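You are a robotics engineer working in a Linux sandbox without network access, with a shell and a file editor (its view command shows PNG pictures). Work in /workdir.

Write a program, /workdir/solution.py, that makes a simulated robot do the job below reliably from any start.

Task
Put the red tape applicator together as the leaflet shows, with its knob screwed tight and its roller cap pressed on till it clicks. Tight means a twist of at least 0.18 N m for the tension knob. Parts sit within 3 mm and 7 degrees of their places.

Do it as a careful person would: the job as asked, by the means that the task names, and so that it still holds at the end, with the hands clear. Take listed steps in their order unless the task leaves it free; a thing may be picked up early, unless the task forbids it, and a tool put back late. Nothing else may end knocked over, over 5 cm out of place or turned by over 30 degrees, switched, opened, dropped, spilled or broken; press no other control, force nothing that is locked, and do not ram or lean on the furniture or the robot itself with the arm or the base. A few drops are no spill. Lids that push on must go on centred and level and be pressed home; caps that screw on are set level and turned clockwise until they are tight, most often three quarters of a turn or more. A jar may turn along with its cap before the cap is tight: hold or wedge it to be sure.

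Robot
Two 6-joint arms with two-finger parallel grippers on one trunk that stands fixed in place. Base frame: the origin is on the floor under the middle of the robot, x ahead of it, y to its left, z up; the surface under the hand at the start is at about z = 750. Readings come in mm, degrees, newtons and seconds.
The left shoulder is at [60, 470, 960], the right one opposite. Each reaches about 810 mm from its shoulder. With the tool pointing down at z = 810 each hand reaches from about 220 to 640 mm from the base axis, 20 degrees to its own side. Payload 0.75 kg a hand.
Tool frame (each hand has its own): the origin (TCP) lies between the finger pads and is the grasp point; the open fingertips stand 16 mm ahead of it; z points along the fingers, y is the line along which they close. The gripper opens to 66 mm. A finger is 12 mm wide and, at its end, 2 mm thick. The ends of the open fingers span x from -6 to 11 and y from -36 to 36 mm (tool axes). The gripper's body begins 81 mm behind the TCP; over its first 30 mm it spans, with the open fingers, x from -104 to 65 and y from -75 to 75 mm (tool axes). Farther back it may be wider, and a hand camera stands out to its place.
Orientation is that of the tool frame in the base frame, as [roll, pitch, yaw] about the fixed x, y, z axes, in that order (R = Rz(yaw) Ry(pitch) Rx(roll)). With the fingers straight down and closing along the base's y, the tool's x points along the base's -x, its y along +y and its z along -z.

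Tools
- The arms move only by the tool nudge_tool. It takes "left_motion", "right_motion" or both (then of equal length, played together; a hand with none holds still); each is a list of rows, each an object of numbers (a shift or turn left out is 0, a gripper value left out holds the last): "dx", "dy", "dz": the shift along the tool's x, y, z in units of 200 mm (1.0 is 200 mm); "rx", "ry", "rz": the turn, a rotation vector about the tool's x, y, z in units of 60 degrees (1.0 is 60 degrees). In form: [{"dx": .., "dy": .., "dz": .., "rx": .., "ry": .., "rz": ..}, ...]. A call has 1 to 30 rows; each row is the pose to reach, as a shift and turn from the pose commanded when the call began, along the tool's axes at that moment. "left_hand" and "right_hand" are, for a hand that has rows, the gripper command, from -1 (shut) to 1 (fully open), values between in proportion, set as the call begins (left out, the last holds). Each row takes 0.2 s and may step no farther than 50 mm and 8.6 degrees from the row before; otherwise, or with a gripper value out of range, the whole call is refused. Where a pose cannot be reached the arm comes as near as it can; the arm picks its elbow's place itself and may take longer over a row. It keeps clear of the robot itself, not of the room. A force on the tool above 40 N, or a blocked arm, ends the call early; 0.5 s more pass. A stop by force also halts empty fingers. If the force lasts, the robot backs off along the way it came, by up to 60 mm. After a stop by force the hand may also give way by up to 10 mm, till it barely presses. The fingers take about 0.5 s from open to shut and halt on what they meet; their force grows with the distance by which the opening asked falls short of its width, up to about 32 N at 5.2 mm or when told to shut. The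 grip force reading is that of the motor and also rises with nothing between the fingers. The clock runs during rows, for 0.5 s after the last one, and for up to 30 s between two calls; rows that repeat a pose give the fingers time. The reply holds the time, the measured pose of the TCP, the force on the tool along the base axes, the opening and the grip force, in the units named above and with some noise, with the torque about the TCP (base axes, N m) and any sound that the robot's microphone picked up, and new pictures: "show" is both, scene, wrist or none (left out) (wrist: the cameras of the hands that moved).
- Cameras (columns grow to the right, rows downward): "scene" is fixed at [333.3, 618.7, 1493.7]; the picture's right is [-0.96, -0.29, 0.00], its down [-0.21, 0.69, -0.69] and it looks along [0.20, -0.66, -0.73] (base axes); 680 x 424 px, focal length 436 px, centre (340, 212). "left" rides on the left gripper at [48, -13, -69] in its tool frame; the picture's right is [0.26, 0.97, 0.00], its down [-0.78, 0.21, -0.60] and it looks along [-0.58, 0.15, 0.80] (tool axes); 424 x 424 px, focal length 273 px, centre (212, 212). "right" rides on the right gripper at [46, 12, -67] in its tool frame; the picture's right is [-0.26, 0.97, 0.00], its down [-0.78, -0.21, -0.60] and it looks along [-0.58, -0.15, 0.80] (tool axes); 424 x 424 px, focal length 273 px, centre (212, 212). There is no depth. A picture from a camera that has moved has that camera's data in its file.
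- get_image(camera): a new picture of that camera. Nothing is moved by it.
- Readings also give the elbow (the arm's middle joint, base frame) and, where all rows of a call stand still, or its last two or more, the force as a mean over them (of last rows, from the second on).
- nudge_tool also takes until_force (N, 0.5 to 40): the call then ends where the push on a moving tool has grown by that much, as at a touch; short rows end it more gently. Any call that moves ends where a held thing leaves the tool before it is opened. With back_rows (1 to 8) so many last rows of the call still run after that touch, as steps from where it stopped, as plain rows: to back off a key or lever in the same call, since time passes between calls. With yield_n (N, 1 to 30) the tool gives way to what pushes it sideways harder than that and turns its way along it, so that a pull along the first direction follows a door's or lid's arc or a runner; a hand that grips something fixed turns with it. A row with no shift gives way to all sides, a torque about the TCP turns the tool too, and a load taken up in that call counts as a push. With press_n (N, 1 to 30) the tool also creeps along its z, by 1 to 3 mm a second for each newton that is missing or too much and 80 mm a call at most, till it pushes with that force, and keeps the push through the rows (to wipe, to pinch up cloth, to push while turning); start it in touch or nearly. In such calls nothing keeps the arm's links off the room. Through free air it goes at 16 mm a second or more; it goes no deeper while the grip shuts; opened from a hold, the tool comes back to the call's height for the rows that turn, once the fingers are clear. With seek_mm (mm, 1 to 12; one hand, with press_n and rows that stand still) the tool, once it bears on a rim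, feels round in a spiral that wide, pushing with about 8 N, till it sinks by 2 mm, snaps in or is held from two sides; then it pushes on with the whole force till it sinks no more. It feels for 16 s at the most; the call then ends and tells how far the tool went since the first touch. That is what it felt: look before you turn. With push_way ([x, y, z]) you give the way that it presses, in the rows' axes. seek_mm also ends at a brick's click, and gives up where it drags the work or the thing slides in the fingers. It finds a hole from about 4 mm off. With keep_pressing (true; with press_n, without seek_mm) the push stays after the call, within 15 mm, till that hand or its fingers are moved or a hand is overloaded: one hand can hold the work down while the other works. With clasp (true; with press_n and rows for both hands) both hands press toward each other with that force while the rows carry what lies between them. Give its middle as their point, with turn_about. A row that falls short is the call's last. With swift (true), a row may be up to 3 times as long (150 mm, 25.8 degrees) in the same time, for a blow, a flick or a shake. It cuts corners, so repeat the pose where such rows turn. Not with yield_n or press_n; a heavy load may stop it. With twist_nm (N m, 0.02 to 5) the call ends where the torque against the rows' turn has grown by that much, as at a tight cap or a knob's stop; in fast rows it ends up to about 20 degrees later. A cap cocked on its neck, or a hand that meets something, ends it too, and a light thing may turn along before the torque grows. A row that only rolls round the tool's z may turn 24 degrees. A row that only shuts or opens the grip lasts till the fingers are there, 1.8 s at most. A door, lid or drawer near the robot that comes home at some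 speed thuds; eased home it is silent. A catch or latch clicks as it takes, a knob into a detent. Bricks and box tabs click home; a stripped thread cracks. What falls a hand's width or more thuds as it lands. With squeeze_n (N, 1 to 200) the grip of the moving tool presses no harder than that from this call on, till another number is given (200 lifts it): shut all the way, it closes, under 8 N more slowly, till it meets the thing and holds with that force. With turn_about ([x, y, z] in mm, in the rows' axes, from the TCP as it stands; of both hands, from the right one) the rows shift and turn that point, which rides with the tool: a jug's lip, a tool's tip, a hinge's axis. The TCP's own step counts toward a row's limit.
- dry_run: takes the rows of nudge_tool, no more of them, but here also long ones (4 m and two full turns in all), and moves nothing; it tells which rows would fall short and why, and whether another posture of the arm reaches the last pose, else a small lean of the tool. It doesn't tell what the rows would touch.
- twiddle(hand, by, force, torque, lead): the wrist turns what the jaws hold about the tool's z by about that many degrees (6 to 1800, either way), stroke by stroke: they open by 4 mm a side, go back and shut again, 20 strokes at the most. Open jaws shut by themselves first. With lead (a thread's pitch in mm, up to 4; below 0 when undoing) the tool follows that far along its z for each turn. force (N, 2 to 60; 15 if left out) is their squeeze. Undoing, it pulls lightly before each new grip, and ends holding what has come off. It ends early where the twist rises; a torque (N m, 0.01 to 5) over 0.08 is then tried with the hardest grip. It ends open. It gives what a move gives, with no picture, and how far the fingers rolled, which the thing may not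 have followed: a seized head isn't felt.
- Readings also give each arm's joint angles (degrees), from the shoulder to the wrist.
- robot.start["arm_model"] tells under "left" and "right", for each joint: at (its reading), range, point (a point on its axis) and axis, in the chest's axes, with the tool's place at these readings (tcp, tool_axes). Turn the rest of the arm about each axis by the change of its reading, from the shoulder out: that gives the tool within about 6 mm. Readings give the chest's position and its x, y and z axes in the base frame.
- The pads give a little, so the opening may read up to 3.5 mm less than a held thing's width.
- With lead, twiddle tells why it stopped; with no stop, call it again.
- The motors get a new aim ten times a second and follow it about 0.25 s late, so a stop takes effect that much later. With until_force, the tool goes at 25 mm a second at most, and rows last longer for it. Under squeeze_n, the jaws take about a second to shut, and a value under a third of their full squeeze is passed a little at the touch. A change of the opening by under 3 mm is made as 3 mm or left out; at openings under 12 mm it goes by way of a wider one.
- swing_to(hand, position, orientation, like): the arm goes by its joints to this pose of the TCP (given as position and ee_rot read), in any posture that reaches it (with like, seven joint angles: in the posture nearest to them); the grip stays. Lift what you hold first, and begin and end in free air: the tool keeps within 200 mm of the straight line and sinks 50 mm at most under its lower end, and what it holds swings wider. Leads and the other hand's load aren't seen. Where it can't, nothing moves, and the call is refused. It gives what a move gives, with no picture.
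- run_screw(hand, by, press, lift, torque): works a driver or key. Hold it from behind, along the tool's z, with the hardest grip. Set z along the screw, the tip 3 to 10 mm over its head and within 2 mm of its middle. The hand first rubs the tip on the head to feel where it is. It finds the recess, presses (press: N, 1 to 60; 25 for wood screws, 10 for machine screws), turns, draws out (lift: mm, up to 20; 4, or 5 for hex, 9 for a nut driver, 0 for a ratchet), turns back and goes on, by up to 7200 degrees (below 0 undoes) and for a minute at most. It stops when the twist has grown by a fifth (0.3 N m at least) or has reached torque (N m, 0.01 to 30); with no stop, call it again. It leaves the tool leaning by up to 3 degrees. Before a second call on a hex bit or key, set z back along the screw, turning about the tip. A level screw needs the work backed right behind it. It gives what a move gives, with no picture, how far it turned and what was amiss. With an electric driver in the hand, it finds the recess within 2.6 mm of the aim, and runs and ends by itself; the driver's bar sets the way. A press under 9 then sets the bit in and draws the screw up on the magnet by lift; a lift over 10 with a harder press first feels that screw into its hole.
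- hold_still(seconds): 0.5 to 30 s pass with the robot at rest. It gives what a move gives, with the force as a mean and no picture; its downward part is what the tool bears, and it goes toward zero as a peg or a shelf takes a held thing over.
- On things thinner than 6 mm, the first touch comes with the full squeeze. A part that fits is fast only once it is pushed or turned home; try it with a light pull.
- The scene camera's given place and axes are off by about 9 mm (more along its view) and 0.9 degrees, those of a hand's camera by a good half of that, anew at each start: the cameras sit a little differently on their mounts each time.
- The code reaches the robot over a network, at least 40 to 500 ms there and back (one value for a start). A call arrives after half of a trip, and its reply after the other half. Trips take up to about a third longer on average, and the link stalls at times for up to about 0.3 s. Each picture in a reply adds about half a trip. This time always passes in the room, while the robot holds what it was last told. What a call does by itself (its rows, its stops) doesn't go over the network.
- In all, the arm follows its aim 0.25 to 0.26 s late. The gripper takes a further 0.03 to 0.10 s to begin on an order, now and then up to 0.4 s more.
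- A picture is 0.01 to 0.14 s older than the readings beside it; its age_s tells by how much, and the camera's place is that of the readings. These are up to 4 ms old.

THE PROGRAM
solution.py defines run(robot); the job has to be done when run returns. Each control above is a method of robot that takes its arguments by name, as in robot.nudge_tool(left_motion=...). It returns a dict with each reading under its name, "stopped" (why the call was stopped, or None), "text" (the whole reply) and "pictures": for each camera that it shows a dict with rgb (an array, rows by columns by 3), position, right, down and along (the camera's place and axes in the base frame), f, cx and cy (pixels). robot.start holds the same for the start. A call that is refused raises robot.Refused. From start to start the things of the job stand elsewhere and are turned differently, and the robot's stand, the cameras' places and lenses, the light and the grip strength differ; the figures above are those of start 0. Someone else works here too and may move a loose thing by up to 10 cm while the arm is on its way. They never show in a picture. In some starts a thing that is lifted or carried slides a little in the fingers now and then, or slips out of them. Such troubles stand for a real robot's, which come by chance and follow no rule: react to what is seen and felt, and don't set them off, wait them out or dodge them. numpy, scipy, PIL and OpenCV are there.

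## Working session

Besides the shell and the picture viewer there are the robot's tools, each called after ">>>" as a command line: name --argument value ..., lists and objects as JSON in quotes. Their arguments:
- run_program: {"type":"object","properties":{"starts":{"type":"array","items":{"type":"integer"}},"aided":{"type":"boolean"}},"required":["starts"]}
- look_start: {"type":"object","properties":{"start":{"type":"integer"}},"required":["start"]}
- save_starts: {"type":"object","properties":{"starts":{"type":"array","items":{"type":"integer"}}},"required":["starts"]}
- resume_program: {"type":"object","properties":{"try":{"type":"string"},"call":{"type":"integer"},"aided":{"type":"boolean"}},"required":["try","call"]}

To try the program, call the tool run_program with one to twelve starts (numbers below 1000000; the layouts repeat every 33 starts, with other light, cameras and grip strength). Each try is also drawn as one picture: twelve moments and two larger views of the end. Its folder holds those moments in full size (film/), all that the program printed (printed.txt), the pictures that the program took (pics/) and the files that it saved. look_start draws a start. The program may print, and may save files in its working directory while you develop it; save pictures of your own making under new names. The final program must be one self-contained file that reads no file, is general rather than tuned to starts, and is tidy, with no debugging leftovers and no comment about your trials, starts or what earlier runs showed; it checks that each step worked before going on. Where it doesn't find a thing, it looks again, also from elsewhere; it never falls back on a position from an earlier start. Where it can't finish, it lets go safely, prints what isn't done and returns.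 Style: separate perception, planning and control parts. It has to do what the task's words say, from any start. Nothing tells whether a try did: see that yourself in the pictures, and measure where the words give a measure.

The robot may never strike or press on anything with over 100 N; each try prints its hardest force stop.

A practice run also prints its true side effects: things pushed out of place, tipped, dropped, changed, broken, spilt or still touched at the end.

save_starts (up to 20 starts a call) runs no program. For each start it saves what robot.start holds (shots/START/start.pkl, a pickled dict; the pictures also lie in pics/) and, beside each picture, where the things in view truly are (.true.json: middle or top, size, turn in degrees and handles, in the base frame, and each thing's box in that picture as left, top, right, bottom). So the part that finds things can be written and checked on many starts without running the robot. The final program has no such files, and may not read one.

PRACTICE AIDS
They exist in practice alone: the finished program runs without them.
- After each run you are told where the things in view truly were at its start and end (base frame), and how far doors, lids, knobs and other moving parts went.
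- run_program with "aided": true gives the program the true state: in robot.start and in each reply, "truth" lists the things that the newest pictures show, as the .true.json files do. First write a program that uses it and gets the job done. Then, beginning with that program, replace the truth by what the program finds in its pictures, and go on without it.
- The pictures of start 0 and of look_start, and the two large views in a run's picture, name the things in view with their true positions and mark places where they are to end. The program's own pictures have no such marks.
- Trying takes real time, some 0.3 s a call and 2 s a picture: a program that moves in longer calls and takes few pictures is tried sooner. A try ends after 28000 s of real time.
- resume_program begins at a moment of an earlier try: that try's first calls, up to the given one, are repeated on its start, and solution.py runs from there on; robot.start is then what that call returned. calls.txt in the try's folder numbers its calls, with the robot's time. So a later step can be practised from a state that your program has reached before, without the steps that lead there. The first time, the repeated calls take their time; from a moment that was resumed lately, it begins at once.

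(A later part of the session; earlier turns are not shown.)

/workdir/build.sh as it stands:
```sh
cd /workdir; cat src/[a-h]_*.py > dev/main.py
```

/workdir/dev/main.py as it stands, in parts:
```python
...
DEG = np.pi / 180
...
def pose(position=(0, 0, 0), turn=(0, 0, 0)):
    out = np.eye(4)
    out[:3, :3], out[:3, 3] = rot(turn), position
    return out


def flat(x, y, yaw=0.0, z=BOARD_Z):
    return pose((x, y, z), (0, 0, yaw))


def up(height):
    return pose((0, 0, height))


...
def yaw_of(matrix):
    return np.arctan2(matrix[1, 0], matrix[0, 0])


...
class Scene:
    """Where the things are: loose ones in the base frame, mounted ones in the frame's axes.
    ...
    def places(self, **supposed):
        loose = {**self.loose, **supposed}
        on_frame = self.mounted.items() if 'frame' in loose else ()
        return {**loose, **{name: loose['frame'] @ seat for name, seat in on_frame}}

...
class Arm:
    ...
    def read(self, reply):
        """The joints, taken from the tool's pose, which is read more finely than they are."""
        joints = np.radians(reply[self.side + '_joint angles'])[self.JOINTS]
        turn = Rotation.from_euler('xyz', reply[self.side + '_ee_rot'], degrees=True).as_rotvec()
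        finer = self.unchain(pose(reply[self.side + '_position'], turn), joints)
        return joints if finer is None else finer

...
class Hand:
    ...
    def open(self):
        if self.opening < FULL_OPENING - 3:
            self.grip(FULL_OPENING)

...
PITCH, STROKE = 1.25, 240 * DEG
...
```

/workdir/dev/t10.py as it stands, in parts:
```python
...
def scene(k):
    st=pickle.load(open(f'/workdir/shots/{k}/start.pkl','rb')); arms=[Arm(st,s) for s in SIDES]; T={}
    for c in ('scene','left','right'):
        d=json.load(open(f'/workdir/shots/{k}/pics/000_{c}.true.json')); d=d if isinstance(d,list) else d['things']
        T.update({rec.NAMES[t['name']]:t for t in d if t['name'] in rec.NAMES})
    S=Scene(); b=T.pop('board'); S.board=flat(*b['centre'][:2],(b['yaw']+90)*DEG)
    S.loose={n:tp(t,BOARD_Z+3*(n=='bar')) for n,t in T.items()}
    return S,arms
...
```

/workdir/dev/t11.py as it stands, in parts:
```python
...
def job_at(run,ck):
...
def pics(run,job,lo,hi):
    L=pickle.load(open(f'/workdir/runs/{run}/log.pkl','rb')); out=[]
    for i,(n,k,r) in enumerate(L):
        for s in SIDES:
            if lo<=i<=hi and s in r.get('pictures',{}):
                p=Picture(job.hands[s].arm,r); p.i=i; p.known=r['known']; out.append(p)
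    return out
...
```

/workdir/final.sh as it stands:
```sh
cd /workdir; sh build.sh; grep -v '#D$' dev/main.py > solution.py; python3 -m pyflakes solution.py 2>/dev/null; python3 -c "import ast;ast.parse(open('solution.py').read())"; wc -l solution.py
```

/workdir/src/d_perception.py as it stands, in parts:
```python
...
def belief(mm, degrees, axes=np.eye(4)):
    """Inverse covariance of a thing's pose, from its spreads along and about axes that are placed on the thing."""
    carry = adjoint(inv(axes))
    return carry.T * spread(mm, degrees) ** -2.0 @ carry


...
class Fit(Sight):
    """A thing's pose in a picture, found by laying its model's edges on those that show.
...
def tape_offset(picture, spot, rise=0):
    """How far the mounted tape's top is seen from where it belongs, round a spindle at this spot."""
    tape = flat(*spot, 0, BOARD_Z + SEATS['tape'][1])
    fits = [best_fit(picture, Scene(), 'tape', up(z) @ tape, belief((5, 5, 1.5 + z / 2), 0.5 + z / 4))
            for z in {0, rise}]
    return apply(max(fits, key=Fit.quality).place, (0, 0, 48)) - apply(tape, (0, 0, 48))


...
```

>>> run_program --starts '[123,124,125,126,127,128,129,130,131,132,133,134]' --aided true

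```text
start 123: the program ran to its end; ended at 1212 s after 542 calls; force stops 0; side effects: none; picture: runs/063_start123/film.png
truly, at the start (base frame, mm): applicator frame middle [383.0, -21.0, 799.0], turned -1.0 degrees; brake ring middle [345.0, 159.0, 762.0], turned -114.0 degrees; tape hub middle [458.0, 109.0, 784.0], turned 11.0 degrees; parcel tape middle [352.0, 360.0, 782.0], turned -39.0 degrees; pressure collar middle [612.0, 44.0, 762.0], turned -98.0 degrees; press roller middle [485.0, -272.0, 785.0], turned -109.0 degrees; tear bar middle [511.0, -203.0, 792.0], turned -91.0 degrees; palm grip middle [385.0, -172.0, 779.0], turned -77.0 degrees; tension knob middle [586.0, 95.0, 766.0], turned -72.0 degrees; roller cap middle [335.0, -123.0, 765.0], turned 33.0 degrees; applicator board middle [456.0, 32.0, 754.0], turned -91.0 degrees; applicator leaflet middle [749.0, 222.0, 883.0], turned -92.0 degrees; slotted holder middle [513.0, -203.0, 768.0], turned -91.0 degrees
truly, at the end (base frame, mm): applicator frame middle [371.0, 15.0, 799.0], turned -73.0 degrees; tape hub middle [353.0, 36.0, 795.0], turned 16.0 degrees; parcel tape middle [353.0, 35.0, 796.0], turned -42.0 degrees; pressure collar middle [353.0, 36.0, 826.0], turned -113.0 degrees; tension knob middle [353.0, 36.0, 838.0], turned -127.0 degrees; slotted holder middle [513.0, -203.0, 768.0], turned -91.0 degrees; marker pen middle [605.0, 525.0, 759.0], turned 7.0 degrees; new tape roll middle [605.0, 615.0, 774.0], turned -90.0 degrees
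truly, parts that move: flat cup carton first short base flap turns from 90 (shut) to 0 (open) degrees: 0.1 at the start, 0.1 to 0.1 on the way, 0.1 at the end; used tissue carton first short base flap turns from 90 (shut) to 0 (open) degrees: -8.8 at the start, -8.8 to -8.8 on the way, -8.8 at the end; flat biscuit carton first short base flap turns from 90 (shut) to 0 (open) degrees: 0.1 at the start, 0.1 to 0.1 on the way, 0.1 at the end; flat cup carton second long base flap turns from 90 (shut) to 0 (open) degrees: 0 at the start, 0 to 0 on the way, 0 at the end; used tissue carton second long base flap turns from 90 (shut) to 0 (open) degrees: -0 at the start, -0 to -0 on the way, -0 at the end; flat sock carton second long base flap turns from 90 (shut) to 0 (open) degrees: -0 at the start, -0 to -0 on the way, -0 at the end; flat sock carton first long base flap turns from 90 (shut) to 0 (open) degrees: 0 at the start, 0 to 0 on the way, 0 at the end; used tissue carton first long base flap turns from 90 (shut) to 0 (open) degrees: -9.8 at the start, -9.8 to -9.8 on the way, -9.8 at the end
Setback: the tape is not between the fingers.
Setback: the knob is not where it was.
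All parts are mounted.

start 124: the program ran to its end; ended at 1090 s after 472 calls; force stops 0; side effects: none; picture: runs/063_start124/film.png
truly, at the start (base frame, mm): applicator frame middle [446.0, 124.0, 799.0], turned -90.0 degrees; brake ring middle [279.0, 204.0, 762.0], turned 60.0 degrees; tape hub middle [489.0, 317.0, 784.0], turned 17.0 degrees; parcel tape middle [361.0, 427.0, 782.0], turned -102.0 degrees; pressure collar middle [554.0, 126.0, 762.0], turned 157.0 degrees; press roller middle [554.0, -111.0, 785.0], turned 60.0 degrees; tear bar middle [463.0, -105.0, 792.0], turned -90.0 degrees; palm grip middle [547.0, -27.0, 779.0], turned 91.0 degrees; tension knob middle [358.0, 116.0, 766.0], turned 154.0 degrees; roller cap middle [352.0, -166.0, 765.0], turned -71.0 degrees; slotted holder middle [465.0, -105.0, 768.0], turned -90.0 degrees; applicator board middle [405.0, 130.0, 754.0], turned -90.0 degrees; applicator leaflet middle [729.0, 324.0, 883.0], turned -99.0 degrees
truly, at the end (base frame, mm): applicator frame middle [320.0, -30.0, 799.0], turned -89.0 degrees; tape hub middle [308.0, -5.0, 795.0], turned 3.0 degrees; parcel tape middle [308.0, -6.0, 796.0], turned -140.0 degrees; pressure collar middle [308.0, -5.0, 826.0], turned 119.0 degrees; press roller middle [331.0, -87.0, 788.0], turned 70.0 degrees; tear bar middle [361.0, -100.0, 791.0], turned -89.0 degrees; palm grip middle [369.0, -8.0, 801.0], turned 91.0 degrees; tension knob middle [309.0, -5.0, 838.0], turned 101.0 degrees; roller cap middle [332.0, -87.0, 822.0], turned -70.0 degrees; applicator board middle [405.0, 130.0, 754.0], turned -90.0 degrees; marker pen middle [555.0, 625.0, 759.0], turned 7.0 degrees; slotted holder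 middle [466.0, -105.0, 768.0], turned -90.0 degrees
truly, parts that move: used tissue carton first short base flap turns from 90 (shut) to 0 (open) degrees: -8.8 at the start, -8.8 to -8.8 on the way, -8.8 at the end; flat cup carton first short base flap turns from 90 (shut) to 0 (open) degrees: 0.1 at the start, 0.1 to 0.1 on the way, 0.1 at the end; flat biscuit carton first short base flap turns from 90 (shut) to 0 (open) degrees: 0.1 at the start, 0.1 to 0.1 on the way, 0.1 at the end; flat tea carton first short base flap turns from 90 (shut) to 0 (open) degrees: 0.1 at the start, 0.1 to 0.1 on the way, 0.1 at the end; flat cup carton second long base flap turns from 90 (shut) to 0 (open) degrees: 0 at the start, 0 to 0 on the way, 0 at the end; flat sock carton first short base flap turns from 90 (shut) to 0 (open) degrees: 0 at the start, 0 to 0 on the way, 0 at the end; used tissue carton first long base flap turns from 90 (shut) to 0 (open) degrees: -9.8 at the start, -9.8 to -9.8 on the way, -9.8 at the end; flat sock carton first long base flap turns from 90 (shut) to 0 (open) degrees: 0 at the start, 0 to 0 on the way, 0 at the end
All parts are mounted.

start 125: the program ran to its end; ended at 1153 s after 501 calls; force stops 0; side effects: none; picture: runs/063_start125/film.png
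truly, at the start (base frame, mm): applicator frame middle [555.0, 69.0, 799.0], turned -158.0 degrees; brake ring middle [335.0, 184.0, 762.0], turned -179.0 degrees; tape hub middle [551.0, 227.0, 784.0], turned 115.0 degrees; parcel tape middle [386.0, 441.0, 782.0], turned 179.0 degrees; pressure collar middle [380.0, 186.0, 762.0], turned -180.0 degrees; press roller middle [437.0, -176.0, 785.0], turned 178.0 degrees; tear bar middle [513.0, -155.0, 792.0], turned -90.0 degrees; palm grip middle [517.0, -50.0, 779.0], turned 178.0 degrees; tension knob middle [351.0, 80.0, 766.0], turned -33.0 degrees; roller cap middle [377.0, -81.0, 765.0], turned 81.0 degrees; slotted holder middle [515.0, -155.0, 768.0], turned -90.0 degrees; applicator board middle [455.0, 80.0, 754.0], turned -90.0 degrees
truly, at the end (base frame, mm): applicator frame middle [415.0, 20.0, 799.0], turned -92.0 degrees; tape hub middle [406.0, 45.0, 795.0], turned 87.0 degrees; parcel tape middle [405.0, 45.0, 796.0], turned 138.0 degrees; pressure collar middle [406.0, 46.0, 826.0], turned 156.0 degrees; palm grip middle [466.0, 40.0, 801.0], turned -92.0 degrees; tension knob middle [405.0, 46.0, 838.0], turned -56.0 degrees; marker pen middle [605.0, 575.0, 759.0], turned 7.0 degrees
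truly, parts that move: flat cup carton first short base flap turns from 90 (shut) to 0 (open) degrees: 0.1 at the start, 0.1 to 0.1 on the way, 0.1 at the end; used tissue carton first short base flap turns from 90 (shut) to 0 (open) degrees: -8.8 at the start, -8.8 to -8.8 on the way, -8.8 at the end; flat cup carton second long base flap turns from 90 (shut) to 0 (open) degrees: 0 at the start, 0 to 0 on the way, 0 at the end; flat tea carton first short base flap turns from 90 (shut) to 0 (open) degrees: 0.1 at the start, 0.1 to 0.1 on the way, 0.1 at the end; flat sock carton second long base flap turns from 90 (shut) to 0 (open) degrees: -0 at the start, -0 to -0 on the way, -0 at the end; flat biscuit carton second long base flap turns from 90 (shut) to 0 (open) degrees: 0 at the start, 0 to 0 on the way, 0 at the end; used tissue carton second long base flap turns from 90 (shut) to 0 (open) degrees: -0 at the start, -0 to -0 on the way, -0 at the end; flat sock carton first long base flap turns from 90 (shut) to 0 (open) degrees: 0 at the start, 0 to 0 on the way, 0 at the end
All parts are mounted.

start 126: the program ran to its end; ended at 1127 s after 534 calls; force stops 0; side effects: none; picture: runs/063_start126/film.png
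truly, at the start (base frame, mm): applicator frame middle [502.0, -1.0, 799.0], turned -91.0 degrees; brake ring middle [288.0, 167.0, 762.0], turned 2.0 degrees; tape hub middle [266.0, 2.0, 784.0], turned 98.0 degrees; parcel tape middle [332.0, 293.0, 782.0], turned 36.0 degrees; pressure collar middle [497.0, 248.0, 762.0], turned 172.0 degrees; press roller middle [383.0, -136.0, 785.0], turned 13.0 degrees; tear bar middle [463.0, -256.0, 792.0], turned -90.0 degrees; palm grip middle [347.0, -337.0, 779.0], turned -51.0 degrees; tension knob middle [392.0, -4.0, 766.0], turned 65.0 degrees; roller cap middle [493.0, -315.0, 765.0], turned -166.0 degrees; applicator board middle [405.0, -21.0, 754.0], turned -90.0 degrees; slotted holder middle [464.0, -256.0, 768.0], turned -90.0 degrees
truly, at the end (base frame, mm): applicator frame middle [409.0, 10.0, 799.0], turned -99.0 degrees; tape hub middle [402.0, 37.0, 795.0], turned 81.0 degrees; parcel tape middle [401.0, 37.0, 796.0], turned 16.0 degrees; pressure collar middle [402.0, 37.0, 826.0], turned 141.0 degrees; press roller middle [410.0, -48.0, 788.0], turned 13.0 degrees; tear bar middle [437.0, -66.0, 791.0], turned -99.0 degrees; palm grip middle [462.0, 23.0, 801.0], turned 81.0 degrees; tension knob middle [401.0, 37.0, 838.0], turned 66.0 degrees; roller cap middle [410.0, -48.0, 822.0], turned -76.0 degrees; slotted holder middle [465.0, -256.0, 768.0], turned -90.0 degrees; marker pen middle [555.0, 475.0, 759.0], turned 7.0 degrees; new tape roll middle [555.0, 565.0, 774.0], turned -90.0 degrees
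truly, parts that move: flat cup carton first short base flap turns from 90 (shut) to 0 (open) degrees: 0.1 at the start, 0.1 to 0.1 on the way, 0.1 at the end; used tissue carton first short base flap turns from 90 (shut) to 0 (open) degrees: -8.8 at the start, -8.8 to -8.8 on the way, -8.8 at the end; used tissue carton second long base flap turns from 90 (shut) to 0 (open) degrees: -0 at the start, -0 to -0 on the way, -0 at the end; flat cup carton second long base flap turns from 90 (shut) to 0 (open) degrees: 0 at the start, 0 to 0 on the way, 0 at the end; flat biscuit carton first short base flap turns from 90 (shut) to 0 (open) degrees: 0.1 at the start, 0.1 to 0.1 on the way, 0.1 at the end; used tissue carton first long base flap turns from 90 (shut) to 0 (open) degrees: -9.8 at the start, -9.8 to -9.8 on the way, -9.8 at the end; flat sock carton first long base flap turns from 90 (shut) to 0 (open) degrees: 0 at the start, 0 to 0 on the way, 0 at the end; flat biscuit carton first long base flap turns from 90 (shut) to 0 (open) degrees: 0 at the start, 0 to 0 on the way, 0 at the end
All parts are mounted.

start 127: the program ran to its end; ended at 1067 s after 513 calls; force stops 0; side effects: none; picture: runs/063_start127/film.png
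truly, at the start (base frame, mm): applicator frame middle [613.0, 48.0, 799.0], turned -29.0 degrees; brake ring middle [367.0, 243.0, 762.0], turned -125.0 degrees; tape hub middle [621.0, 227.0, 784.0], turned 132.0 degrees; parcel tape middle [466.0, 274.0, 782.0], turned 105.0 degrees; pressure collar middle [379.0, 83.0, 762.0], turned -90.0 degrees; press roller middle [378.0, -78.0, 785.0], turned 82.0 degrees; tear bar middle [563.0, -205.0, 792.0], turned -90.0 degrees; palm grip middle [668.0, -194.0, 779.0], turned 157.0 degrees; tension knob middle [474.0, 88.0, 766.0], turned 64.0 degrees; roller cap middle [424.0, -177.0, 765.0], turned 107.0 degrees; applicator board middle [505.0, 30.0, 754.0], turned -90.0 degrees; slotted holder middle [565.0, -205.0, 768.0], turned -90.0 degrees
truly, at the end (base frame, mm): applicator frame middle [389.0, -4.0, 799.0], turned -124.0 degrees; tape hub middle [393.0, 24.0, 795.0], turned 53.0 degrees; parcel tape middle [392.0, 24.0, 796.0], turned 62.0 degrees; pressure collar middle [393.0, 24.0, 826.0], turned -92.0 degrees; press roller middle [367.0, -58.0, 788.0], turned 88.0 degrees; tear bar middle [383.0, -84.0, 791.0], turned -124.0 degrees; palm grip middle [443.0, -13.0, 801.0], turned -124.0 degrees; tension knob middle [394.0, 24.0, 838.0], turned 65.0 degrees; roller cap middle [366.0, -57.0, 822.0], turned 123.0 degrees; slotted holder middle [566.0, -205.0, 768.0], turned -90.0 degrees
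truly, parts that move: flat cup carton first short base flap turns from 90 (shut) to 0 (open) degrees: 0.1 at the start, 0.1 to 0.1 on the way, 0.1 at the end; flat cup carton second long base flap turns from 90 (shut) to 0 (open) degrees: 0 at the start, 0 to 0 on the way, 0 at the end; flat sock carton second long base flap turns from 90 (shut) to 0 (open) degrees: -0 at the start, -0 to -0 on the way, -0 at the end; used tissue carton first short base flap turns from 90 (shut) to 0 (open) degrees: -8.8 at the start, -8.8 to -8.8 on the way, -8.8 at the end; flat sock carton first long base flap turns from 90 (shut) to 0 (open) degrees: 0 at the start, 0 to 0 on the way, 0 at the end; flat biscuit carton first long base flap turns from 90 (shut) to 0 (open) degrees: 0 at the start, 0 to 0 on the way, 0 at the end; used tissue carton first long base flap turns from 90 (shut) to 0 (open) degrees: -9.8 at the start, -9.8 to -9.8 on the way, -9.8 at the end; flat cup carton first long base flap turns from 90 (shut) to 0 (open) degrees: 0 at the start, 0 to 0 on the way, 0 at the end
All parts are mounted.

start 128: the program ran to its end; ended at 1144 s after 500 calls; force stops 0; side effects: none; picture: runs/063_start128/film.png
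truly, at the start (base frame, mm): applicator frame middle [505.0, -62.0, 799.0], turned -124.0 degrees; brake ring middle [322.0, -15.0, 762.0], turned -86.0 degrees; tape hub middle [593.0, 112.0, 784.0], turned 148.0 degrees; parcel tape middle [386.0, 293.0, 782.0], turned -122.0 degrees; pressure collar middle [461.0, 132.0, 762.0], turned 133.0 degrees; press roller middle [358.0, -299.0, 785.0], turned 174.0 degrees; tear bar middle [515.0, -305.0, 792.0], turned -91.0 degrees; palm grip middle [548.0, -384.0, 779.0], turned 49.0 degrees; tension knob middle [323.0, 76.0, 766.0], turned 27.0 degrees; roller cap middle [371.0, -257.0, 765.0], turned 68.0 degrees; applicator board middle [459.0, -69.0, 754.0], turned -91.0 degrees; slotted holder middle [517.0, -305.0, 768.0], turned -91.0 degrees
truly, at the end (base frame, mm): applicator frame middle [423.0, 27.0, 799.0], turned -126.0 degrees; tape hub middle [430.0, 54.0, 795.0], turned 143.0 degrees; parcel tape middle [429.0, 54.0, 796.0], turned -168.0 degrees; tension knob middle [429.0, 55.0, 838.0], turned -51.0 degrees; slotted holder middle [517.0, -305.0, 768.0], turned -91.0 degrees; new tape roll middle [605.0, 515.0, 774.0], turned -90.0 degrees; marker pen middle [605.0, 425.0, 759.0], turned 7.0 degrees
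truly, parts that move: flat cup carton first short base flap turns from 90 (shut) to 0 (open) degrees: 0.1 at the start, 0.1 to 0.1 on the way, 0.1 at the end; used tissue carton first short base flap turns from 90 (shut) to 0 (open) degrees: -8.8 at the start, -8.8 to -8.8 on the way, -8.8 at the end; flat biscuit carton first short base flap turns from 90 (shut) to 0 (open) degrees: 0.1 at the start, 0.1 to 0.1 on the way, 0.1 at the end; used tissue carton second long base flap turns from 90 (shut) to 0 (open) degrees: -0 at the start, -0 to -0 on the way, -0 at the end; flat cup carton second long base flap turns from 90 (shut) to 0 (open) degrees: 0 at the start, 0 to 0 on the way, 0 at the end; flat sock carton second long base flap turns from 90 (shut) to 0 (open) degrees: -0 at the start, -0 to -0 on the way, -0 at the end; flat biscuit carton second long base flap turns from 90 (shut) to 0 (open) degrees: 0 at the start, 0 to 0 on the way, 0 at the end; flat tea carton first short base flap turns from 90 (shut) to 0 (open) degrees: 0.1 at the start, 0.1 to 0.1 on the way, 0.1 at the end
All parts are mounted.

start 129: the program ran to its end; ended at 1142 s after 524 calls; force stops 0; side effects: none; picture: runs/063_start129/film.png
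truly, at the start (base frame, mm): applicator frame middle [510.0, 148.0, 799.0], turned 148.0 degrees; brake ring middle [329.0, 265.0, 762.0], turned 60.0 degrees; tape hub middle [538.0, 294.0, 784.0], turned -90.0 degrees; parcel tape middle [387.0, 404.0, 782.0], turned 141.0 degrees; pressure collar middle [337.0, 169.0, 762.0], turned -137.0 degrees; press roller middle [583.0, -72.0, 785.0], turned 57.0 degrees; tear bar middle [513.0, -155.0, 792.0], turned -90.0 degrees; palm grip middle [361.0, -190.0, 779.0], turned 85.0 degrees; tension knob middle [375.0, 87.0, 766.0], turned 50.0 degrees; roller cap middle [417.0, -227.0, 765.0], turned 15.0 degrees; applicator board middle [455.0, 80.0, 754.0], turned -90.0 degrees; slotted holder middle [515.0, -155.0, 768.0], turned -90.0 degrees
truly, at the end (base frame, mm): applicator frame middle [372.0, -31.0, 799.0], turned -120.0 degrees; tape hub middle [376.0, -3.0, 795.0], turned -120.0 degrees; parcel tape middle [376.0, -2.0, 796.0], turned 81.0 degrees; pressure collar middle [376.0, -3.0, 826.0], turned -156.0 degrees; press roller middle [353.0, -85.0, 788.0], turned 66.0 degrees; tear bar middle [372.0, -111.0, 791.0], turned -120.0 degrees; tension knob middle [376.0, -3.0, 838.0], turned 40.0 degrees; roller cap middle [353.0, -85.0, 822.0], turned 35.0 degrees; marker pen middle [605.0, 575.0, 759.0], turned 7.0 degrees
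truly, parts that move: flat cup carton first short base flap turns from 90 (shut) to 0 (open) degrees: 0.1 at the start, 0.1 to 0.1 on the way, 0.1 at the end; used tissue carton first short base flap turns from 90 (shut) to 0 (open) degrees: -8.8 at the start, -8.8 to -8.8 on the way, -8.8 at the end; flat cup carton second long base flap turns from 90 (shut) to 0 (open) degrees: 0 at the start, 0 to 0 on the way, 0 at the end; flat tea carton first short base flap turns from 90 (shut) to 0 (open) degrees: 0.1 at the start, 0.1 to 0.1 on the way, 0.1 at the end; flat sock carton second long base flap turns from 90 (shut) to 0 (open) degrees: -0 at the start, -0 to -0 on the way, -0 at the end; flat biscuit carton second long base flap turns from 90 (shut) to 0 (open) degrees: 0 at the start, 0 to 0 on the way, 0 at the end; used tissue carton second long base flap turns from 90 (shut) to 0 (open) degrees: -0 at the start, -0 to -0 on the way, -0 at the end; flat sock carton first long base flap turns from 90 (shut) to 0 (open) degrees: 0 at the start, 0 to 0 on the way, 0 at the end
All parts are mounted.

start 130: the program ran to its end; ended at 1127 s after 497 calls; force stops 0; side effects: none; picture: runs/063_start130/film.png
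truly, at the start (base frame, mm): applicator frame middle [499.0, 118.0, 799.0], turned 159.0 degrees; brake ring middle [539.0, 383.0, 762.0], turned -85.0 degrees; tape hub middle [557.0, 260.0, 784.0], turned -166.0 degrees; parcel tape middle [395.0, 375.0, 782.0], turned 92.0 degrees; pressure collar middle [338.0, 253.0, 762.0], turned 119.0 degrees; press roller middle [450.0, -100.0, 785.0], turned 132.0 degrees; tear bar middle [513.0, -105.0, 792.0], turned -90.0 degrees; palm grip middle [325.0, -78.0, 779.0], turned 159.0 degrees; tension knob middle [323.0, 127.0, 766.0], turned 162.0 degrees; roller cap middle [382.0, -26.0, 765.0], turned 12.0 degrees; slotted holder middle [515.0, -105.0, 768.0], turned -90.0 degrees; applicator board middle [455.0, 130.0, 754.0], turned -90.0 degrees; applicator leaflet middle [738.0, 256.0, 883.0], turned -89.0 degrees; marker pen middle [605.0, 625.0, 759.0], turned 7.0 degrees
truly, at the end (base frame, mm): applicator frame middle [342.0, 46.0, 799.0], turned -132.0 degrees; tape hub middle [351.0, 73.0, 795.0], turned 138.0 degrees; parcel tape middle [351.0, 72.0, 796.0], turned 29.0 degrees; pressure collar middle [351.0, 73.0, 826.0], turned 85.0 degrees; press roller middle [312.0, -3.0, 788.0], turned 150.0 degrees; tear bar middle [326.0, -34.0, 791.0], turned -132.0 degrees; palm grip middle [394.0, 28.0, 801.0], turned 48.0 degrees; tension knob middle [351.0, 73.0, 838.0], turned 119.0 degrees; roller cap middle [312.0, -3.0, 822.0], turned 109.0 degrees; applicator board middle [455.0, 130.0, 754.0], turned -90.0 degrees
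truly, parts that move: flat cup carton first short base flap turns from 90 (shut) to 0 (open) degrees: 0.1 at the start, 0.1 to 0.1 on the way, 0.1 at the end; flat cup carton second long base flap turns from 90 (shut) to 0 (open) degrees: 0 at the start, 0 to 0 on the way, 0 at the end; used tissue carton first short base flap turns from 90 (shut) to 0 (open) degrees: -8.8 at the start, -8.8 to -8.8 on the way, -8.8 at the end; flat sock carton second long base flap turns from 90 (shut) to 0 (open) degrees: -0 at the start, -0 to -0 on the way, -0 at the end; flat sock carton first long base flap turns from 90 (shut) to 0 (open) degrees: 0 at the start, 0 to 0 on the way, 0 at the end; used tissue carton first long base flap turns from 90 (shut) to 0 (open) degrees: -9.8 at the start, -9.8 to -9.8 on the way, -9.8 at the end; flat biscuit carton first long base flap turns from 90 (shut) to 0 (open) degrees: 0 at the start, 0 to 0 on the way, 0 at the end; flat biscuit carton second short base flap turns from 90 (shut) to 0 (open) degrees: -0 at the start, -0 to -0 on the way, -0 at the end
All parts are mounted.

start 131: the program ran to its end; ended at 1149 s after 489 calls; force stops 0; side effects: none; picture: runs/063_start131/film.png
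truly, at the start (base frame, mm): applicator frame middle [470.0, 96.0, 799.0], turned 97.0 degrees; brake ring middle [301.0, 178.0, 762.0], turned 3.0 degrees; tape hub middle [418.0, 272.0, 784.0], turned -32.0 degrees; parcel tape middle [300.0, 421.0, 782.0], turned -164.0 degrees; pressure collar middle [465.0, 384.0, 762.0], turned 62.0 degrees; press roller middle [584.0, -91.0, 785.0], turned 134.0 degrees; tear bar middle [491.0, -126.0, 792.0], turned -88.0 degrees; palm grip middle [357.0, -203.0, 779.0], turned -137.0 degrees; tension knob middle [310.0, 93.0, 766.0], turned 105.0 degrees; roller cap middle [390.0, -29.0, 765.0], turned -28.0 degrees; slotted holder middle [492.0, -126.0, 768.0], turned -88.0 degrees; applicator board middle [425.0, 107.0, 754.0], turned -88.0 degrees
truly, at the end (base frame, mm): applicator frame middle [328.0, -38.0, 799.0], turned -91.0 degrees; tape hub middle [317.0, -12.0, 795.0], turned -92.0 degrees; parcel tape middle [317.0, -12.0, 796.0], turned 152.0 degrees; pressure collar middle [317.0, -12.0, 826.0], turned 10.0 degrees; press roller middle [338.0, -96.0, 788.0], turned 152.0 degrees; palm grip middle [378.0, -17.0, 801.0], turned -91.0 degrees; tension knob middle [317.0, -12.0, 838.0], turned 67.0 degrees; roller cap middle [337.0, -95.0, 822.0], turned -21.0 degrees; marker pen middle [555.0, 575.0, 759.0], turned 7.0 degrees; applicator board middle [425.0, 107.0, 754.0], turned -88.0 degrees; slotted holder middle [493.0, -126.0, 768.0], turned -88.0 degrees
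truly, parts that move: used tissue carton first short base flap turns from 90 (shut) to 0 (open) degrees: -8.8 at the start, -8.8 to -8.8 on the way, -8.8 at the end; flat cup carton first short base flap turns from 90 (shut) to 0 (open) degrees: 0.1 at the start, 0.1 to 0.1 on the way, 0.1 at the end; flat sock carton first short base flap turns from 90 (shut) to 0 (open) degrees: 0 at the start, 0 to 0 on the way, 0 at the end; flat cup carton second long base flap turns from 90 (shut) to 0 (open) degrees: 0 at the start, 0 to 0 on the way, 0 at the end; flat sock carton second long base flap turns from 90 (shut) to 0 (open) degrees: -0 at the start, -0 to -0 on the way, -0 at the end; used tissue carton second long base flap turns from 90 (shut) to 0 (open) degrees: -0 at the start, -0 to -0 on the way, -0 at the end; flat biscuit carton second long base flap turns from 90 (shut) to 0 (open) degrees: 0 at the start, 0 to 0 on the way, 0 at the end; used tissue carton first long base flap turns from 90 (shut) to 0 (open) degrees: -9.8 at the start, -9.8 to -9.8 on the way, -9.8 at the end
All parts are mounted.

start 132: the program ran to its end; ended at 1481 s after 595 calls; force stops 0; side effects: none; picture: runs/063_start132/film.png
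truly, at the start (base frame, mm): applicator frame middle [590.0, -32.0, 799.0], turned 76.0 degrees; brake ring middle [393.0, 70.0, 762.0], turned 36.0 degrees; tape hub middle [611.0, 203.0, 784.0], turned -32.0 degrees; parcel tape middle [393.0, 282.0, 782.0], turned 0.0 degrees; pressure collar middle [440.0, 15.0, 762.0], turned -73.0 degrees; press roller middle [423.0, -209.0, 785.0], turned -177.0 degrees; tear bar middle [563.0, -255.0, 792.0], turned -90.0 degrees; palm grip middle [610.0, -175.0, 779.0], turned -130.0 degrees; tension knob middle [485.0, 65.0, 766.0], turned 125.0 degrees; roller cap middle [567.0, -332.0, 765.0], turned 1.0 degrees; applicator board middle [505.0, -20.0, 754.0], turned -90.0 degrees; slotted holder middle [565.0, -255.0, 768.0], turned -90.0 degrees
truly, at the end (base frame, mm): applicator frame middle [414.0, 11.0, 799.0], turned -106.0 degrees; tape hub middle [410.0, 39.0, 795.0], turned -104.0 degrees; parcel tape middle [409.0, 39.0, 796.0], turned -34.0 degrees; pressure collar middle [410.0, 39.0, 826.0], turned -77.0 degrees; tension knob middle [410.0, 39.0, 838.0], turned 52.0 degrees; slotted holder middle [565.0, -255.0, 768.0], turned -90.0 degrees; marker pen middle [655.0, 475.0, 759.0], turned 7.0 degrees
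truly, parts that move: flat cup carton first short base flap turns from 90 (shut) to 0 (open) degrees: 0.1 at the start, 0.1 to 0.1 on the way, 0.1 at the end; flat cup carton second long base flap turns from 90 (shut) to 0 (open) degrees: 0 at the start, 0 to 0 on the way, 0 at the end; used tissue carton first short base flap turns from 90 (shut) to 0 (open) degrees: -8.8 at the start, -8.8 to -8.8 on the way, -8.8 at the end; flat biscuit carton first short base flap turns from 90 (shut) to 0 (open) degrees: 0.1 at the start, 0.1 to 0.1 on the way, 0.1 at the end; flat sock carton first long base flap turns from 90 (shut) to 0 (open) degrees: 0 at the start, 0 to 0 on the way, 0 at the end; used tissue carton first long base flap turns from 90 (shut) to 0 (open) degrees: -9.8 at the start, -9.8 to -9.8 on the way, -9.8 at the end; flat biscuit carton first long base flap turns from 90 (shut) to 0 (open) degrees: 0 at the start, 0 to 0 on the way, 0 at the end; flat cup carton first long base flap turns from 90 (shut) to 0 (open) degrees: 0 at the start, 0 to 0 on the way, 0 at the end
All parts are mounted.

start 133: the program ran to its end; ended at 1384 s after 588 calls; force stops 0; side effects: none; picture: runs/063_start133/film.png
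truly, at the start (base frame, mm): applicator frame middle [482.0, 56.0, 799.0], turned 64.0 degrees; brake ring middle [475.0, 323.0, 762.0], turned -15.0 degrees; tape hub middle [554.0, 225.0, 784.0], turned 54.0 degrees; parcel tape middle [276.0, 309.0, 782.0], turned -154.0 degrees; pressure collar middle [396.0, 234.0, 762.0], turned 63.0 degrees; press roller middle [277.0, -95.0, 785.0], turned 112.0 degrees; tear bar middle [461.0, -174.0, 792.0], turned -91.0 degrees; palm grip middle [416.0, -105.0, 779.0], turned -23.0 degrees; tension knob middle [266.0, 196.0, 766.0], turned -112.0 degrees; roller cap middle [294.0, -226.0, 765.0], turned 59.0 degrees; slotted holder middle [463.0, -174.0, 768.0], turned -91.0 degrees; applicator board middle [405.0, 62.0, 754.0], turned -91.0 degrees
truly, at the end (base frame, mm): applicator frame middle [341.0, 21.0, 799.0], turned -96.0 degrees; tape hub middle [332.0, 47.0, 795.0], turned 82.0 degrees; parcel tape middle [333.0, 46.0, 796.0], turned -171.0 degrees; pressure collar middle [332.0, 48.0, 826.0], turned 38.0 degrees; palm grip middle [393.0, 37.0, 801.0], turned 84.0 degrees; tension knob middle [332.0, 47.0, 838.0], turned -150.0 degrees; slotted holder middle [462.0, -175.0, 768.0], turned -91.0 degrees; marker pen middle [555.0, 575.0, 759.0], turned 7.0 degrees; new tape roll middle [555.0, 665.0, 774.0], turned -90.0 degrees
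truly, parts that move: flat cup carton first short base flap turns from 90 (shut) to 0 (open) degrees: 0.1 at the start, 0.1 to 0.1 on the way, 0.1 at the end; used tissue carton first short base flap turns from 90 (shut) to 0 (open) degrees: -8.8 at the start, -8.8 to -8.8 on the way, -8.8 at the end; flat biscuit carton first short base flap turns from 90 (shut) to 0 (open) degrees: 0.1 at the start, 0.1 to 0.1 on the way, 0.1 at the end; flat cup carton second long base flap turns from 90 (shut) to 0 (open) degrees: 0 at the start, 0 to 0 on the way, 0 at the end; flat sock carton second long base flap turns from 90 (shut) to 0 (open) degrees: -0 at the start, -0 to -0 on the way, -0 at the end; used tissue carton second long base flap turns from 90 (shut) to 0 (open) degrees: -0 at the start, -0 to -0 on the way, -0 at the end; used tissue carton first long base flap turns from 90 (shut) to 0 (open) degrees: -9.8 at the start, -9.8 to -9.8 on the way, -9.8 at the end; flat sock carton first long base flap turns from 90 (shut) to 0 (open) degrees: 0 at the start, 0 to 0 on the way, 0 at the end
All parts are mounted.

start 134: the program ran to its end; ended at 1159 s after 484 calls; force stops 0; side effects: none; picture: runs/063_start134/film.png
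truly, at the start (base frame, mm): applicator frame middle [446.0, -76.0, 799.0], turned -90.0 degrees; brake ring middle [332.0, 114.0, 762.0], turned 91.0 degrees; tape hub middle [546.0, 113.0, 784.0], turned 175.0 degrees; parcel tape middle [365.0, 279.0, 782.0], turned 33.0 degrees; pressure collar middle [282.0, 53.0, 762.0], turned 164.0 degrees; press roller middle [531.0, -298.0, 785.0], turned 159.0 degrees; tear bar middle [463.0, -305.0, 792.0], turned -90.0 degrees; palm grip middle [542.0, -232.0, 779.0], turned 88.0 degrees; tension knob middle [355.0, -70.0, 766.0], turned 21.0 degrees; roller cap middle [431.0, -196.0, 765.0], turned 126.0 degrees; applicator board middle [405.0, -70.0, 754.0], turned -90.0 degrees; slotted holder middle [465.0, -305.0, 768.0], turned -90.0 degrees; applicator leaflet middle [740.0, 53.0, 883.0], turned -80.0 degrees
truly, at the end (base frame, mm): applicator frame middle [390.0, 2.0, 799.0], turned -94.0 degrees; tape hub middle [380.0, 29.0, 795.0], turned 174.0 degrees; parcel tape middle [379.0, 28.0, 796.0], turned 8.0 degrees; pressure collar middle [380.0, 28.0, 826.0], turned 159.0 degrees; press roller middle [397.0, -56.0, 788.0], turned -165.0 degrees; tear bar middle [425.0, -71.0, 791.0], turned -94.0 degrees; palm grip middle [441.0, 20.0, 801.0], turned 86.0 degrees; tension knob middle [380.0, 28.0, 838.0], turned -29.0 degrees; roller cap middle [397.0, -56.0, 822.0], turned 140.0 degrees; slotted holder middle [465.0, -305.0, 768.0], turned -90.0 degrees; new tape roll middle [555.0, 515.0, 774.0], turned -90.0 degrees; marker pen middle [555.0, 425.0, 759.0], turned 7.0 degrees; applicator board middle [405.0, -70.0, 754.0], turned -90.0 degrees
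truly, parts that move: used tissue carton first short base flap turns from 90 (shut) to 0 (open) degrees: -8.8 at the start, -8.8 to -8.8 on the way, -8.8 at the end; flat cup carton first short base flap turns from 90 (shut) to 0 (open) degrees: 0.1 at the start, 0.1 to 0.1 on the way, 0.1 at the end; flat biscuit carton first short base flap turns from 90 (shut) to 0 (open) degrees: 0.1 at the start, 0.1 to 0.1 on the way, 0.1 at the end; used tissue carton second long base flap turns from 90 (shut) to 0 (open) degrees: -0 at the start, -0 to -0 on the way, -0 at the end; flat cup carton second long base flap turns from 90 (shut) to 0 (open) degrees: 0 at the start, 0 to 0 on the way, 0 at the end; flat sock carton second long base flap turns from 90 (shut) to 0 (open) degrees: -0 at the start, -0 to -0 on the way, -0 at the end; flat biscuit carton second long base flap turns from 90 (shut) to 0 (open) degrees: 0 at the start, 0 to 0 on the way, 0 at the end; flat tea carton first short base flap turns from 90 (shut) to 0 (open) degrees: 0.1 at the start, 0.1 to 0.1 on the way, 0.1 at the end
All parts are mounted.
```

```bash
cd /workdir && python3 dev/sum.py 063 | cut -c1-230 | grep -v "^=="; grep -B7 -A12 "SETBACK the knob" runs/063_start123/out.txt | cut -c1-170
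```

```text
   143 tape tapL0 feel 0 hop 0   ['155 stopped: stopped in row 9 (left hand): the held thing left the tool; t', '155 SETBACK the tape is not between the fingers']
   224 knob knoL21 knoL0 feel 1 hop 1   ['283 SETBACK the knob is not where it was']
   ok ring:fraR7,?fra,L7 | hub:L0 | tape:?tap,L0 | collar:L33 | knob: T0.45 | roller:R0 | cap:R0,<snap> f3 H3 | bar:R7 | grip:R21
   ok ring:fraL0,?fra,L0 | hub:L0 | tape:L0 | collar:L14 | knob:L0 T0.39 | roller:R14 | cap:R0,<snap> | bar:R0 | grip:R33
   ok ring:knoL0,fraL28,?fra,L7 | hub:L0 | tape:L0 | collar:L0 | knob:L0 f2 H2 T0.49 | roller:R0 | cap:R0,<snap> | bar:R7 | grip:R28
   ok ring:knoL7,fraL21,?fra,L0 | hub:L0 | tape:L0 | collar:L0 | knob:L0 T0.30 | roller:R0 | cap:R0,<snap> f3 H3 | bar:R0 | grip:R21
   ok ring:rolR0,colL0,fraL33,?fra,L0 | hub:L14 | tape:L0 | collar:L0 | knob:L0 f2 H2 T0.45 | roller:R0 | cap:R0,<snap> | bar:R7 | grip:R37
   ok ring:L0,fraR21,?fra,L0 | hub:L28 | tape:L0 | collar:L0 | knob:L0 f2 H2 T0.47 | roller:R0 | cap:R0,<snap> | bar:R0 | grip:R21
   ok ring:fraL0,?fra,L7 | hub:L0 | tape:L0 | collar:L0 | knob:L0 T0.33 | roller:R21 | cap:R0,<snap> | bar:R0 | grip:R7
   ok ring:knoL0,fraL0,?fra,L0 | hub:L0 | tape:L0 | collar:L0 | knob:L0 T0.46 | roller:R0 | cap:R0,<snap> | bar:R14 | grip:R14
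   ok ring:capR0,fraL0,?fra,L7 | hub:L0 | tape:L0 | collar:L0 | knob:L0 T0.44 | roller:R21 | cap:R0,<snap> | bar:R0 | grip:R0
   ok ring:L0,colL7,fraR37,fraL14,?fra,L0 | hub:L14 f3 H3 | tape:L0 | collar:L0 | knob:L0 T0.41 | roller:R0 | cap:R0,<snap> | bar:R7 | grip:R28
   ok ring:fraL21,?fra,L7 | hub:fraL0,?fra,L0 | tape:L0 | collar:L0 | knob:L0 f2 H2 T0.44 | roller:R0 | cap:R0,<snap> | bar:R0 | grip:R14
   ok ring:knoL14,fraR7,?fra,L0 | hub:L14 | tape:L0 | collar:L0 | knob:L0 T0.46 | roller:R0 | cap:R0,<snap> f3 H3 | bar:R0 | grip:R21
272    guide [-0.3 -0.3 -0.0]
273    settle [-2.5 0.7 0.2]
274    settle [-0.8 0.5 -1.1]
275    settle [-0.3 -0.1 0.5]
277   in hand [0.2 0.1 -0.0] [-0.0 -0.0 0.0] 153 0.97 0.88 30.40
277    feel 0 (-0.01 0.02 -3.92) (1.60 -0.80 7.90)
279    turn 0 -134.46 0.10 [342.7 32.6 837.1] 30.40 (5.30 -8.80 -1.00)
283 SETBACK the knob is not where it was
283 ck run
287 MOUNT knob
291   seen frame ([361.4 11.4 758.0] -72.49 285 0.81 0.81) T[361 11 758 y-72 t0]
294    settle [-0.7 1.4 -0.3]
295    settle [1.1 -1.0 0.9]
298   braced [67.2 25.0 5.3] [1.0 3.2 7.3] (-7.60 -8.10 10.80)
303    knob [0.9 1.0 0.7] -0.69 0.91 0.83 T[343 33 837 y125 t0] T[362 12 758 y-71 t0]
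304    settle [2.6 0.0 -1.9]
305    settle [-1.2 1.9 0.1]
306    settle [0.4 -0.3 -0.1]
309    turn 0.37 -132.40 0.13 [345.3 33.9 836.1] 29.90 (8.40 -12.70 0.00)
313    knob [-0.0 -0.0 1.5] 6.74 0.59 0.57 T[343 33 836 y-116 t0] T[363 13 758 y-71 t0]
```

```bash
cd /workdir && sed -n '/^def fit_knob/,/^def /p' src/d_perception.py; cd dev; cat > t71.py <<'E'
from t11 import *
import glob,os
run='063_start123'; job=job_at(run,283); P=pics(run,job,277,313)
print([(p.i,p.arm.side) for p in P])
P=[p for p in P if p.arm.side=='left']
knob=up((6-0.37)*PITCH)@job.scene.places()['knob']; print(knob[:3,3],yaw_of(knob)/DEG)
ims=[]
for p in P[:4]:
    im=cv2.cvtColor(p.rgb.astype(np.uint8),cv2.COLOR_RGB2BGR).copy(); cv2.putText(im,str(p.i),(5,20),0,.7,(0,255,255),2); ims.append(im)
cv2.imwrite('../v/a.jpg',np.hstack(ims))
p=[p for p in P if p.i==283][0]
print(tape_offset(p,knob[:2,3]))
near=pose(tape_offset(p,knob[:2,3]))@knob
for turn in range(-15,15,5):
    f=Fit(p,Scene(),'knob',near@flat(0,0,turn*DEG,0),belief((1,1,1),(1,1,4)),(4,3),False); print(turn,(f.place-knob)[:3,3].round(1),f.count,round(f.support,2),round(f.agreement,2))
E
OMP_NUM_THREADS=1 python3 t71.py
```

```text
def fit_knob(picture, guess):
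    """The fit of the knob on the spindle, or None; it stands out poorly, so the tape round it is found first."""
    prior = belief((1, 1, 2), (0.5, 0.5, 6))
    for shift in ((0, 0), *polygon(8, 6)):
        near = pose((*shift, 0) + tape_offset(picture, guess[:2, 3] + shift)) @ guess
        fit = max((Fit(picture, Scene(), 'knob', near @ flat(0, 0, yaw * DEG, 0), prior, (8, 6, 5, 4, 3), False)
                   for yaw in range(-15, 15, 5)), key=Fit.quality)
        if fit.holds(30, 0.46):
            return fit
    return None


GRID = 2.0
WORK_AREA = np.dstack(np.meshgrid(np.arange(130, 780, GRID), np.arange(-640, 640, GRID)))


def from_above(pictures, images, area, z):
[(277, 'left'), (283, 'left'), (291, 'right'), (303, 'left'), (313, 'left')]
[341.71  32.64 836.89] 151.12190200017253Traceback (most recent call last):
  File "/workdir/dev/t71.py", line 9, in <module>
    im=cv2.cvtColor(p.rgb.astype(np.uint8),cv2.COLOR_RGB2BGR).copy(); cv2.putText(im,str(p.i),(5,20),0,.7,(0,255,255),2); ims.append(im)
                    ^^^^^
AttributeError: 'Picture' object has no attribute 'rgb'
```

View /workdir/v/a.jpg

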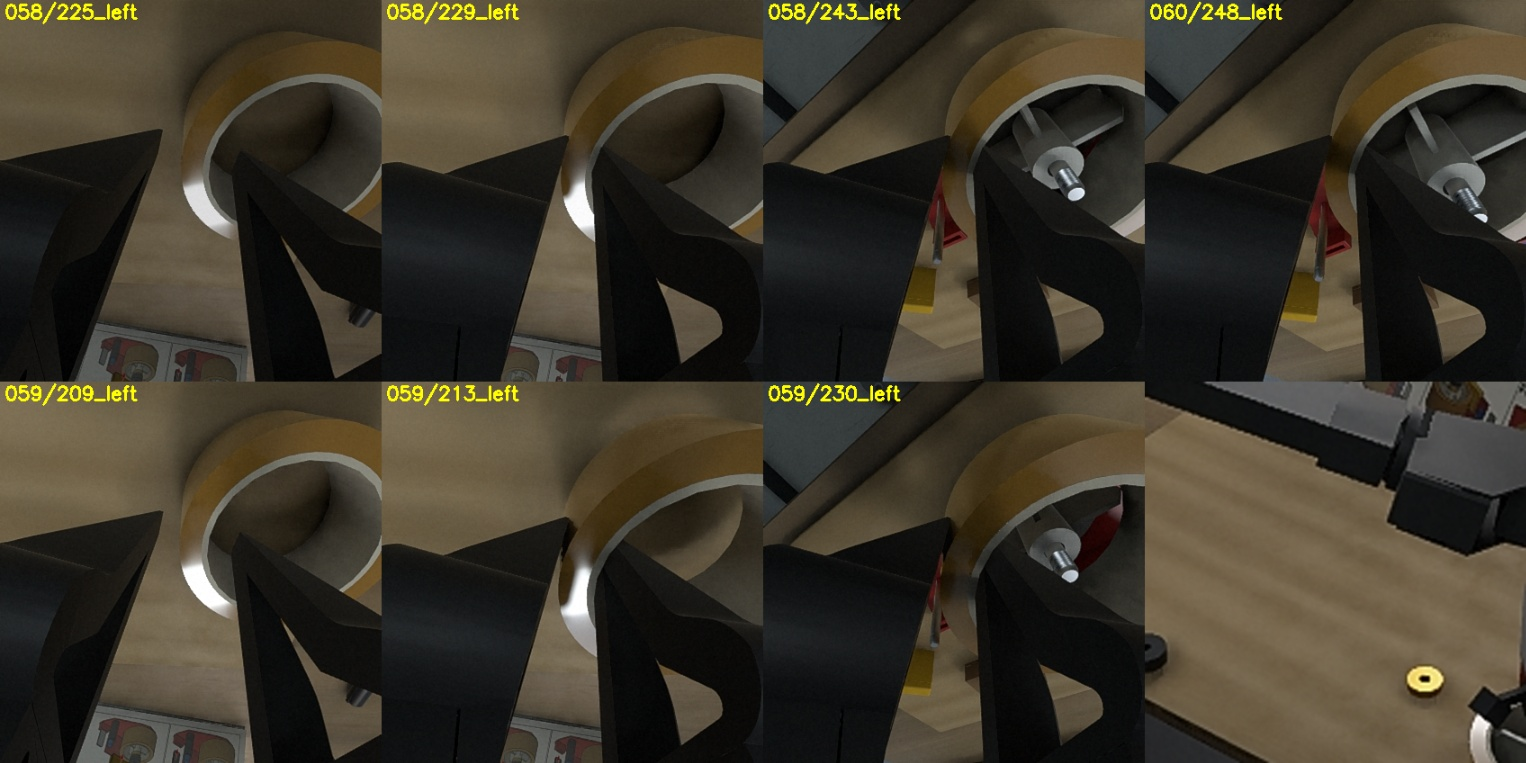

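```bash
cd /workdir/dev; sed -i "s/im=cv2.cvtColor(p.rgb.astype(np.uint8),cv2.COLOR_RGB2BGR).copy()/im=np.clip(255*(p.smooth(0.5)\/255)**0.6,0,255).astype(np.uint8)[:300,60:380,::-1].copy()/" t71.py; OMP_NUM_THREADS=1 python3 t71.py; cd ..; python3 - <<'E'
import re,glob,numpy as np
v=[]
for f in sorted(glob.glob('runs/0[56]*/out.txt')):
    q=[min(float(m.group(1)),float(m.group(2))) for m in re.finditer(r'    knob \[.*?\] \S+ (\S+) (\S+) T',open(f).read())]
    if q: v.append((min(q),np.median(q),f[5:-8]))
print([(a,round(b,2),c) for a,b,c in sorted(v)[:10]],len(v))
E
```

```text
[(277, 'left'), (283, 'left'), (291, 'right'), (303, 'left'), (313, 'left')]
[341.71  32.64 836.89] 151.12190200017253
[ 0.66 -1.44  0.19]
-15 [-0.2 -2.2  2.7] 211 0.4 0.3
-10 [-0.1 -2.   2.4] 214 0.48 0.38
-5 [-0.2 -2.1  2.7] 199 0.57 0.4
0 [-0.3 -2.2  2.9] 201 0.49 0.36
5 [-0.4 -2.1  2.8] 214 0.5 0.37
10 [-0.4 -2.2  2.8] 212 0.48 0.37
[(0.53, np.float64(0.64), '050_start93'), (0.57, np.float64(0.8), '063_start123'), (0.64, np.float64(0.76), '050_start97'), (0.69, np.float64(0.82), '057_start108'), (0.7, np.float64(0.76), '057_start100'), (0.7, np.float64(0.79), '050_start96'), (0.7, np.float64(0.81), '063_start126'), (0.71, np.float64(0.8), '057_start105'), (0.72, np.float64(0.8), '050_start98'), (0.72, np.float64(0.82), '050_start92')] 35
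```

View /workdir/v/a.jpg

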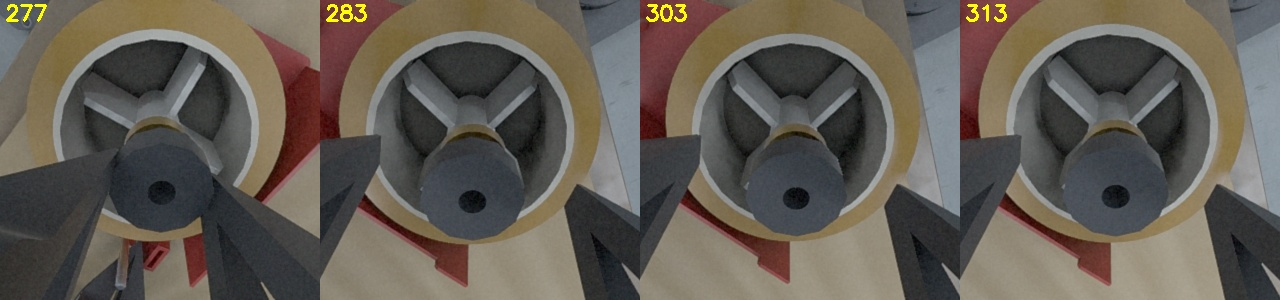

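```bash
cd /workdir && sh final.sh && python3 dev/lint.py | grep -v "default never set" ; awk 'length>120' solution.py | wc -l; grep -n "^\s*#\|  # " solution.py | cut -c1-150; cp solution.py dev/final_064.py
```

```text
2296 solution.py
no doc: 
0
25:# ---------------------------------------------------------------- geometry
161:# ---------------------------------------------------------------- models of the things
274:# The frame's features, in its own axes.
344:# In the leaflet's order: where on the frame each part goes, the height of its seat, and the height of what guides it.
356:# The same for the bar in its holder.
358:# How far above their seats these parts rest before they are screwed or pressed down.
397:# ---------------------------------------------------------------- model of the robot
426:# A closer outline: the fingers' rail, the boxes before and behind it, and the wrist.
441:    # Expected errors of the joints' zeros, the shoulder's place and the tool's place.
522:# ---------------------------------------------------------------- perception
722:        # Inner edges of the frame's thin walls are lost in the blur of an outline close by.
1060:# ---------------------------------------------------------------- planning
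1062:# The farthest that a wrist is sent from its shoulder.
1244:# By how much the fingers open to let a thing go, and how far over its seat the palm grip is let go.
1247:# Heights over the spindle's top, and how far the hand that turns the knob reaches out at each.
1465:# ---------------------------------------------------------------- control
1467:# The arc on which a hand lands: each row's share of the swerve, and its height.
1636:# ---------------------------------------------------------------- the job
1639:# Where a part is tried on its guide, along and across the fingers' width.
1642:# The twist that the knob needs, and the one that it is given if the fingers do not slip first (N m).
1958:        if hand.held[0] != 'bar':  # Its end would be hidden in the socket.
1973:            # A tape that has come up with the hand shows that the knob has caught on its thread.
```

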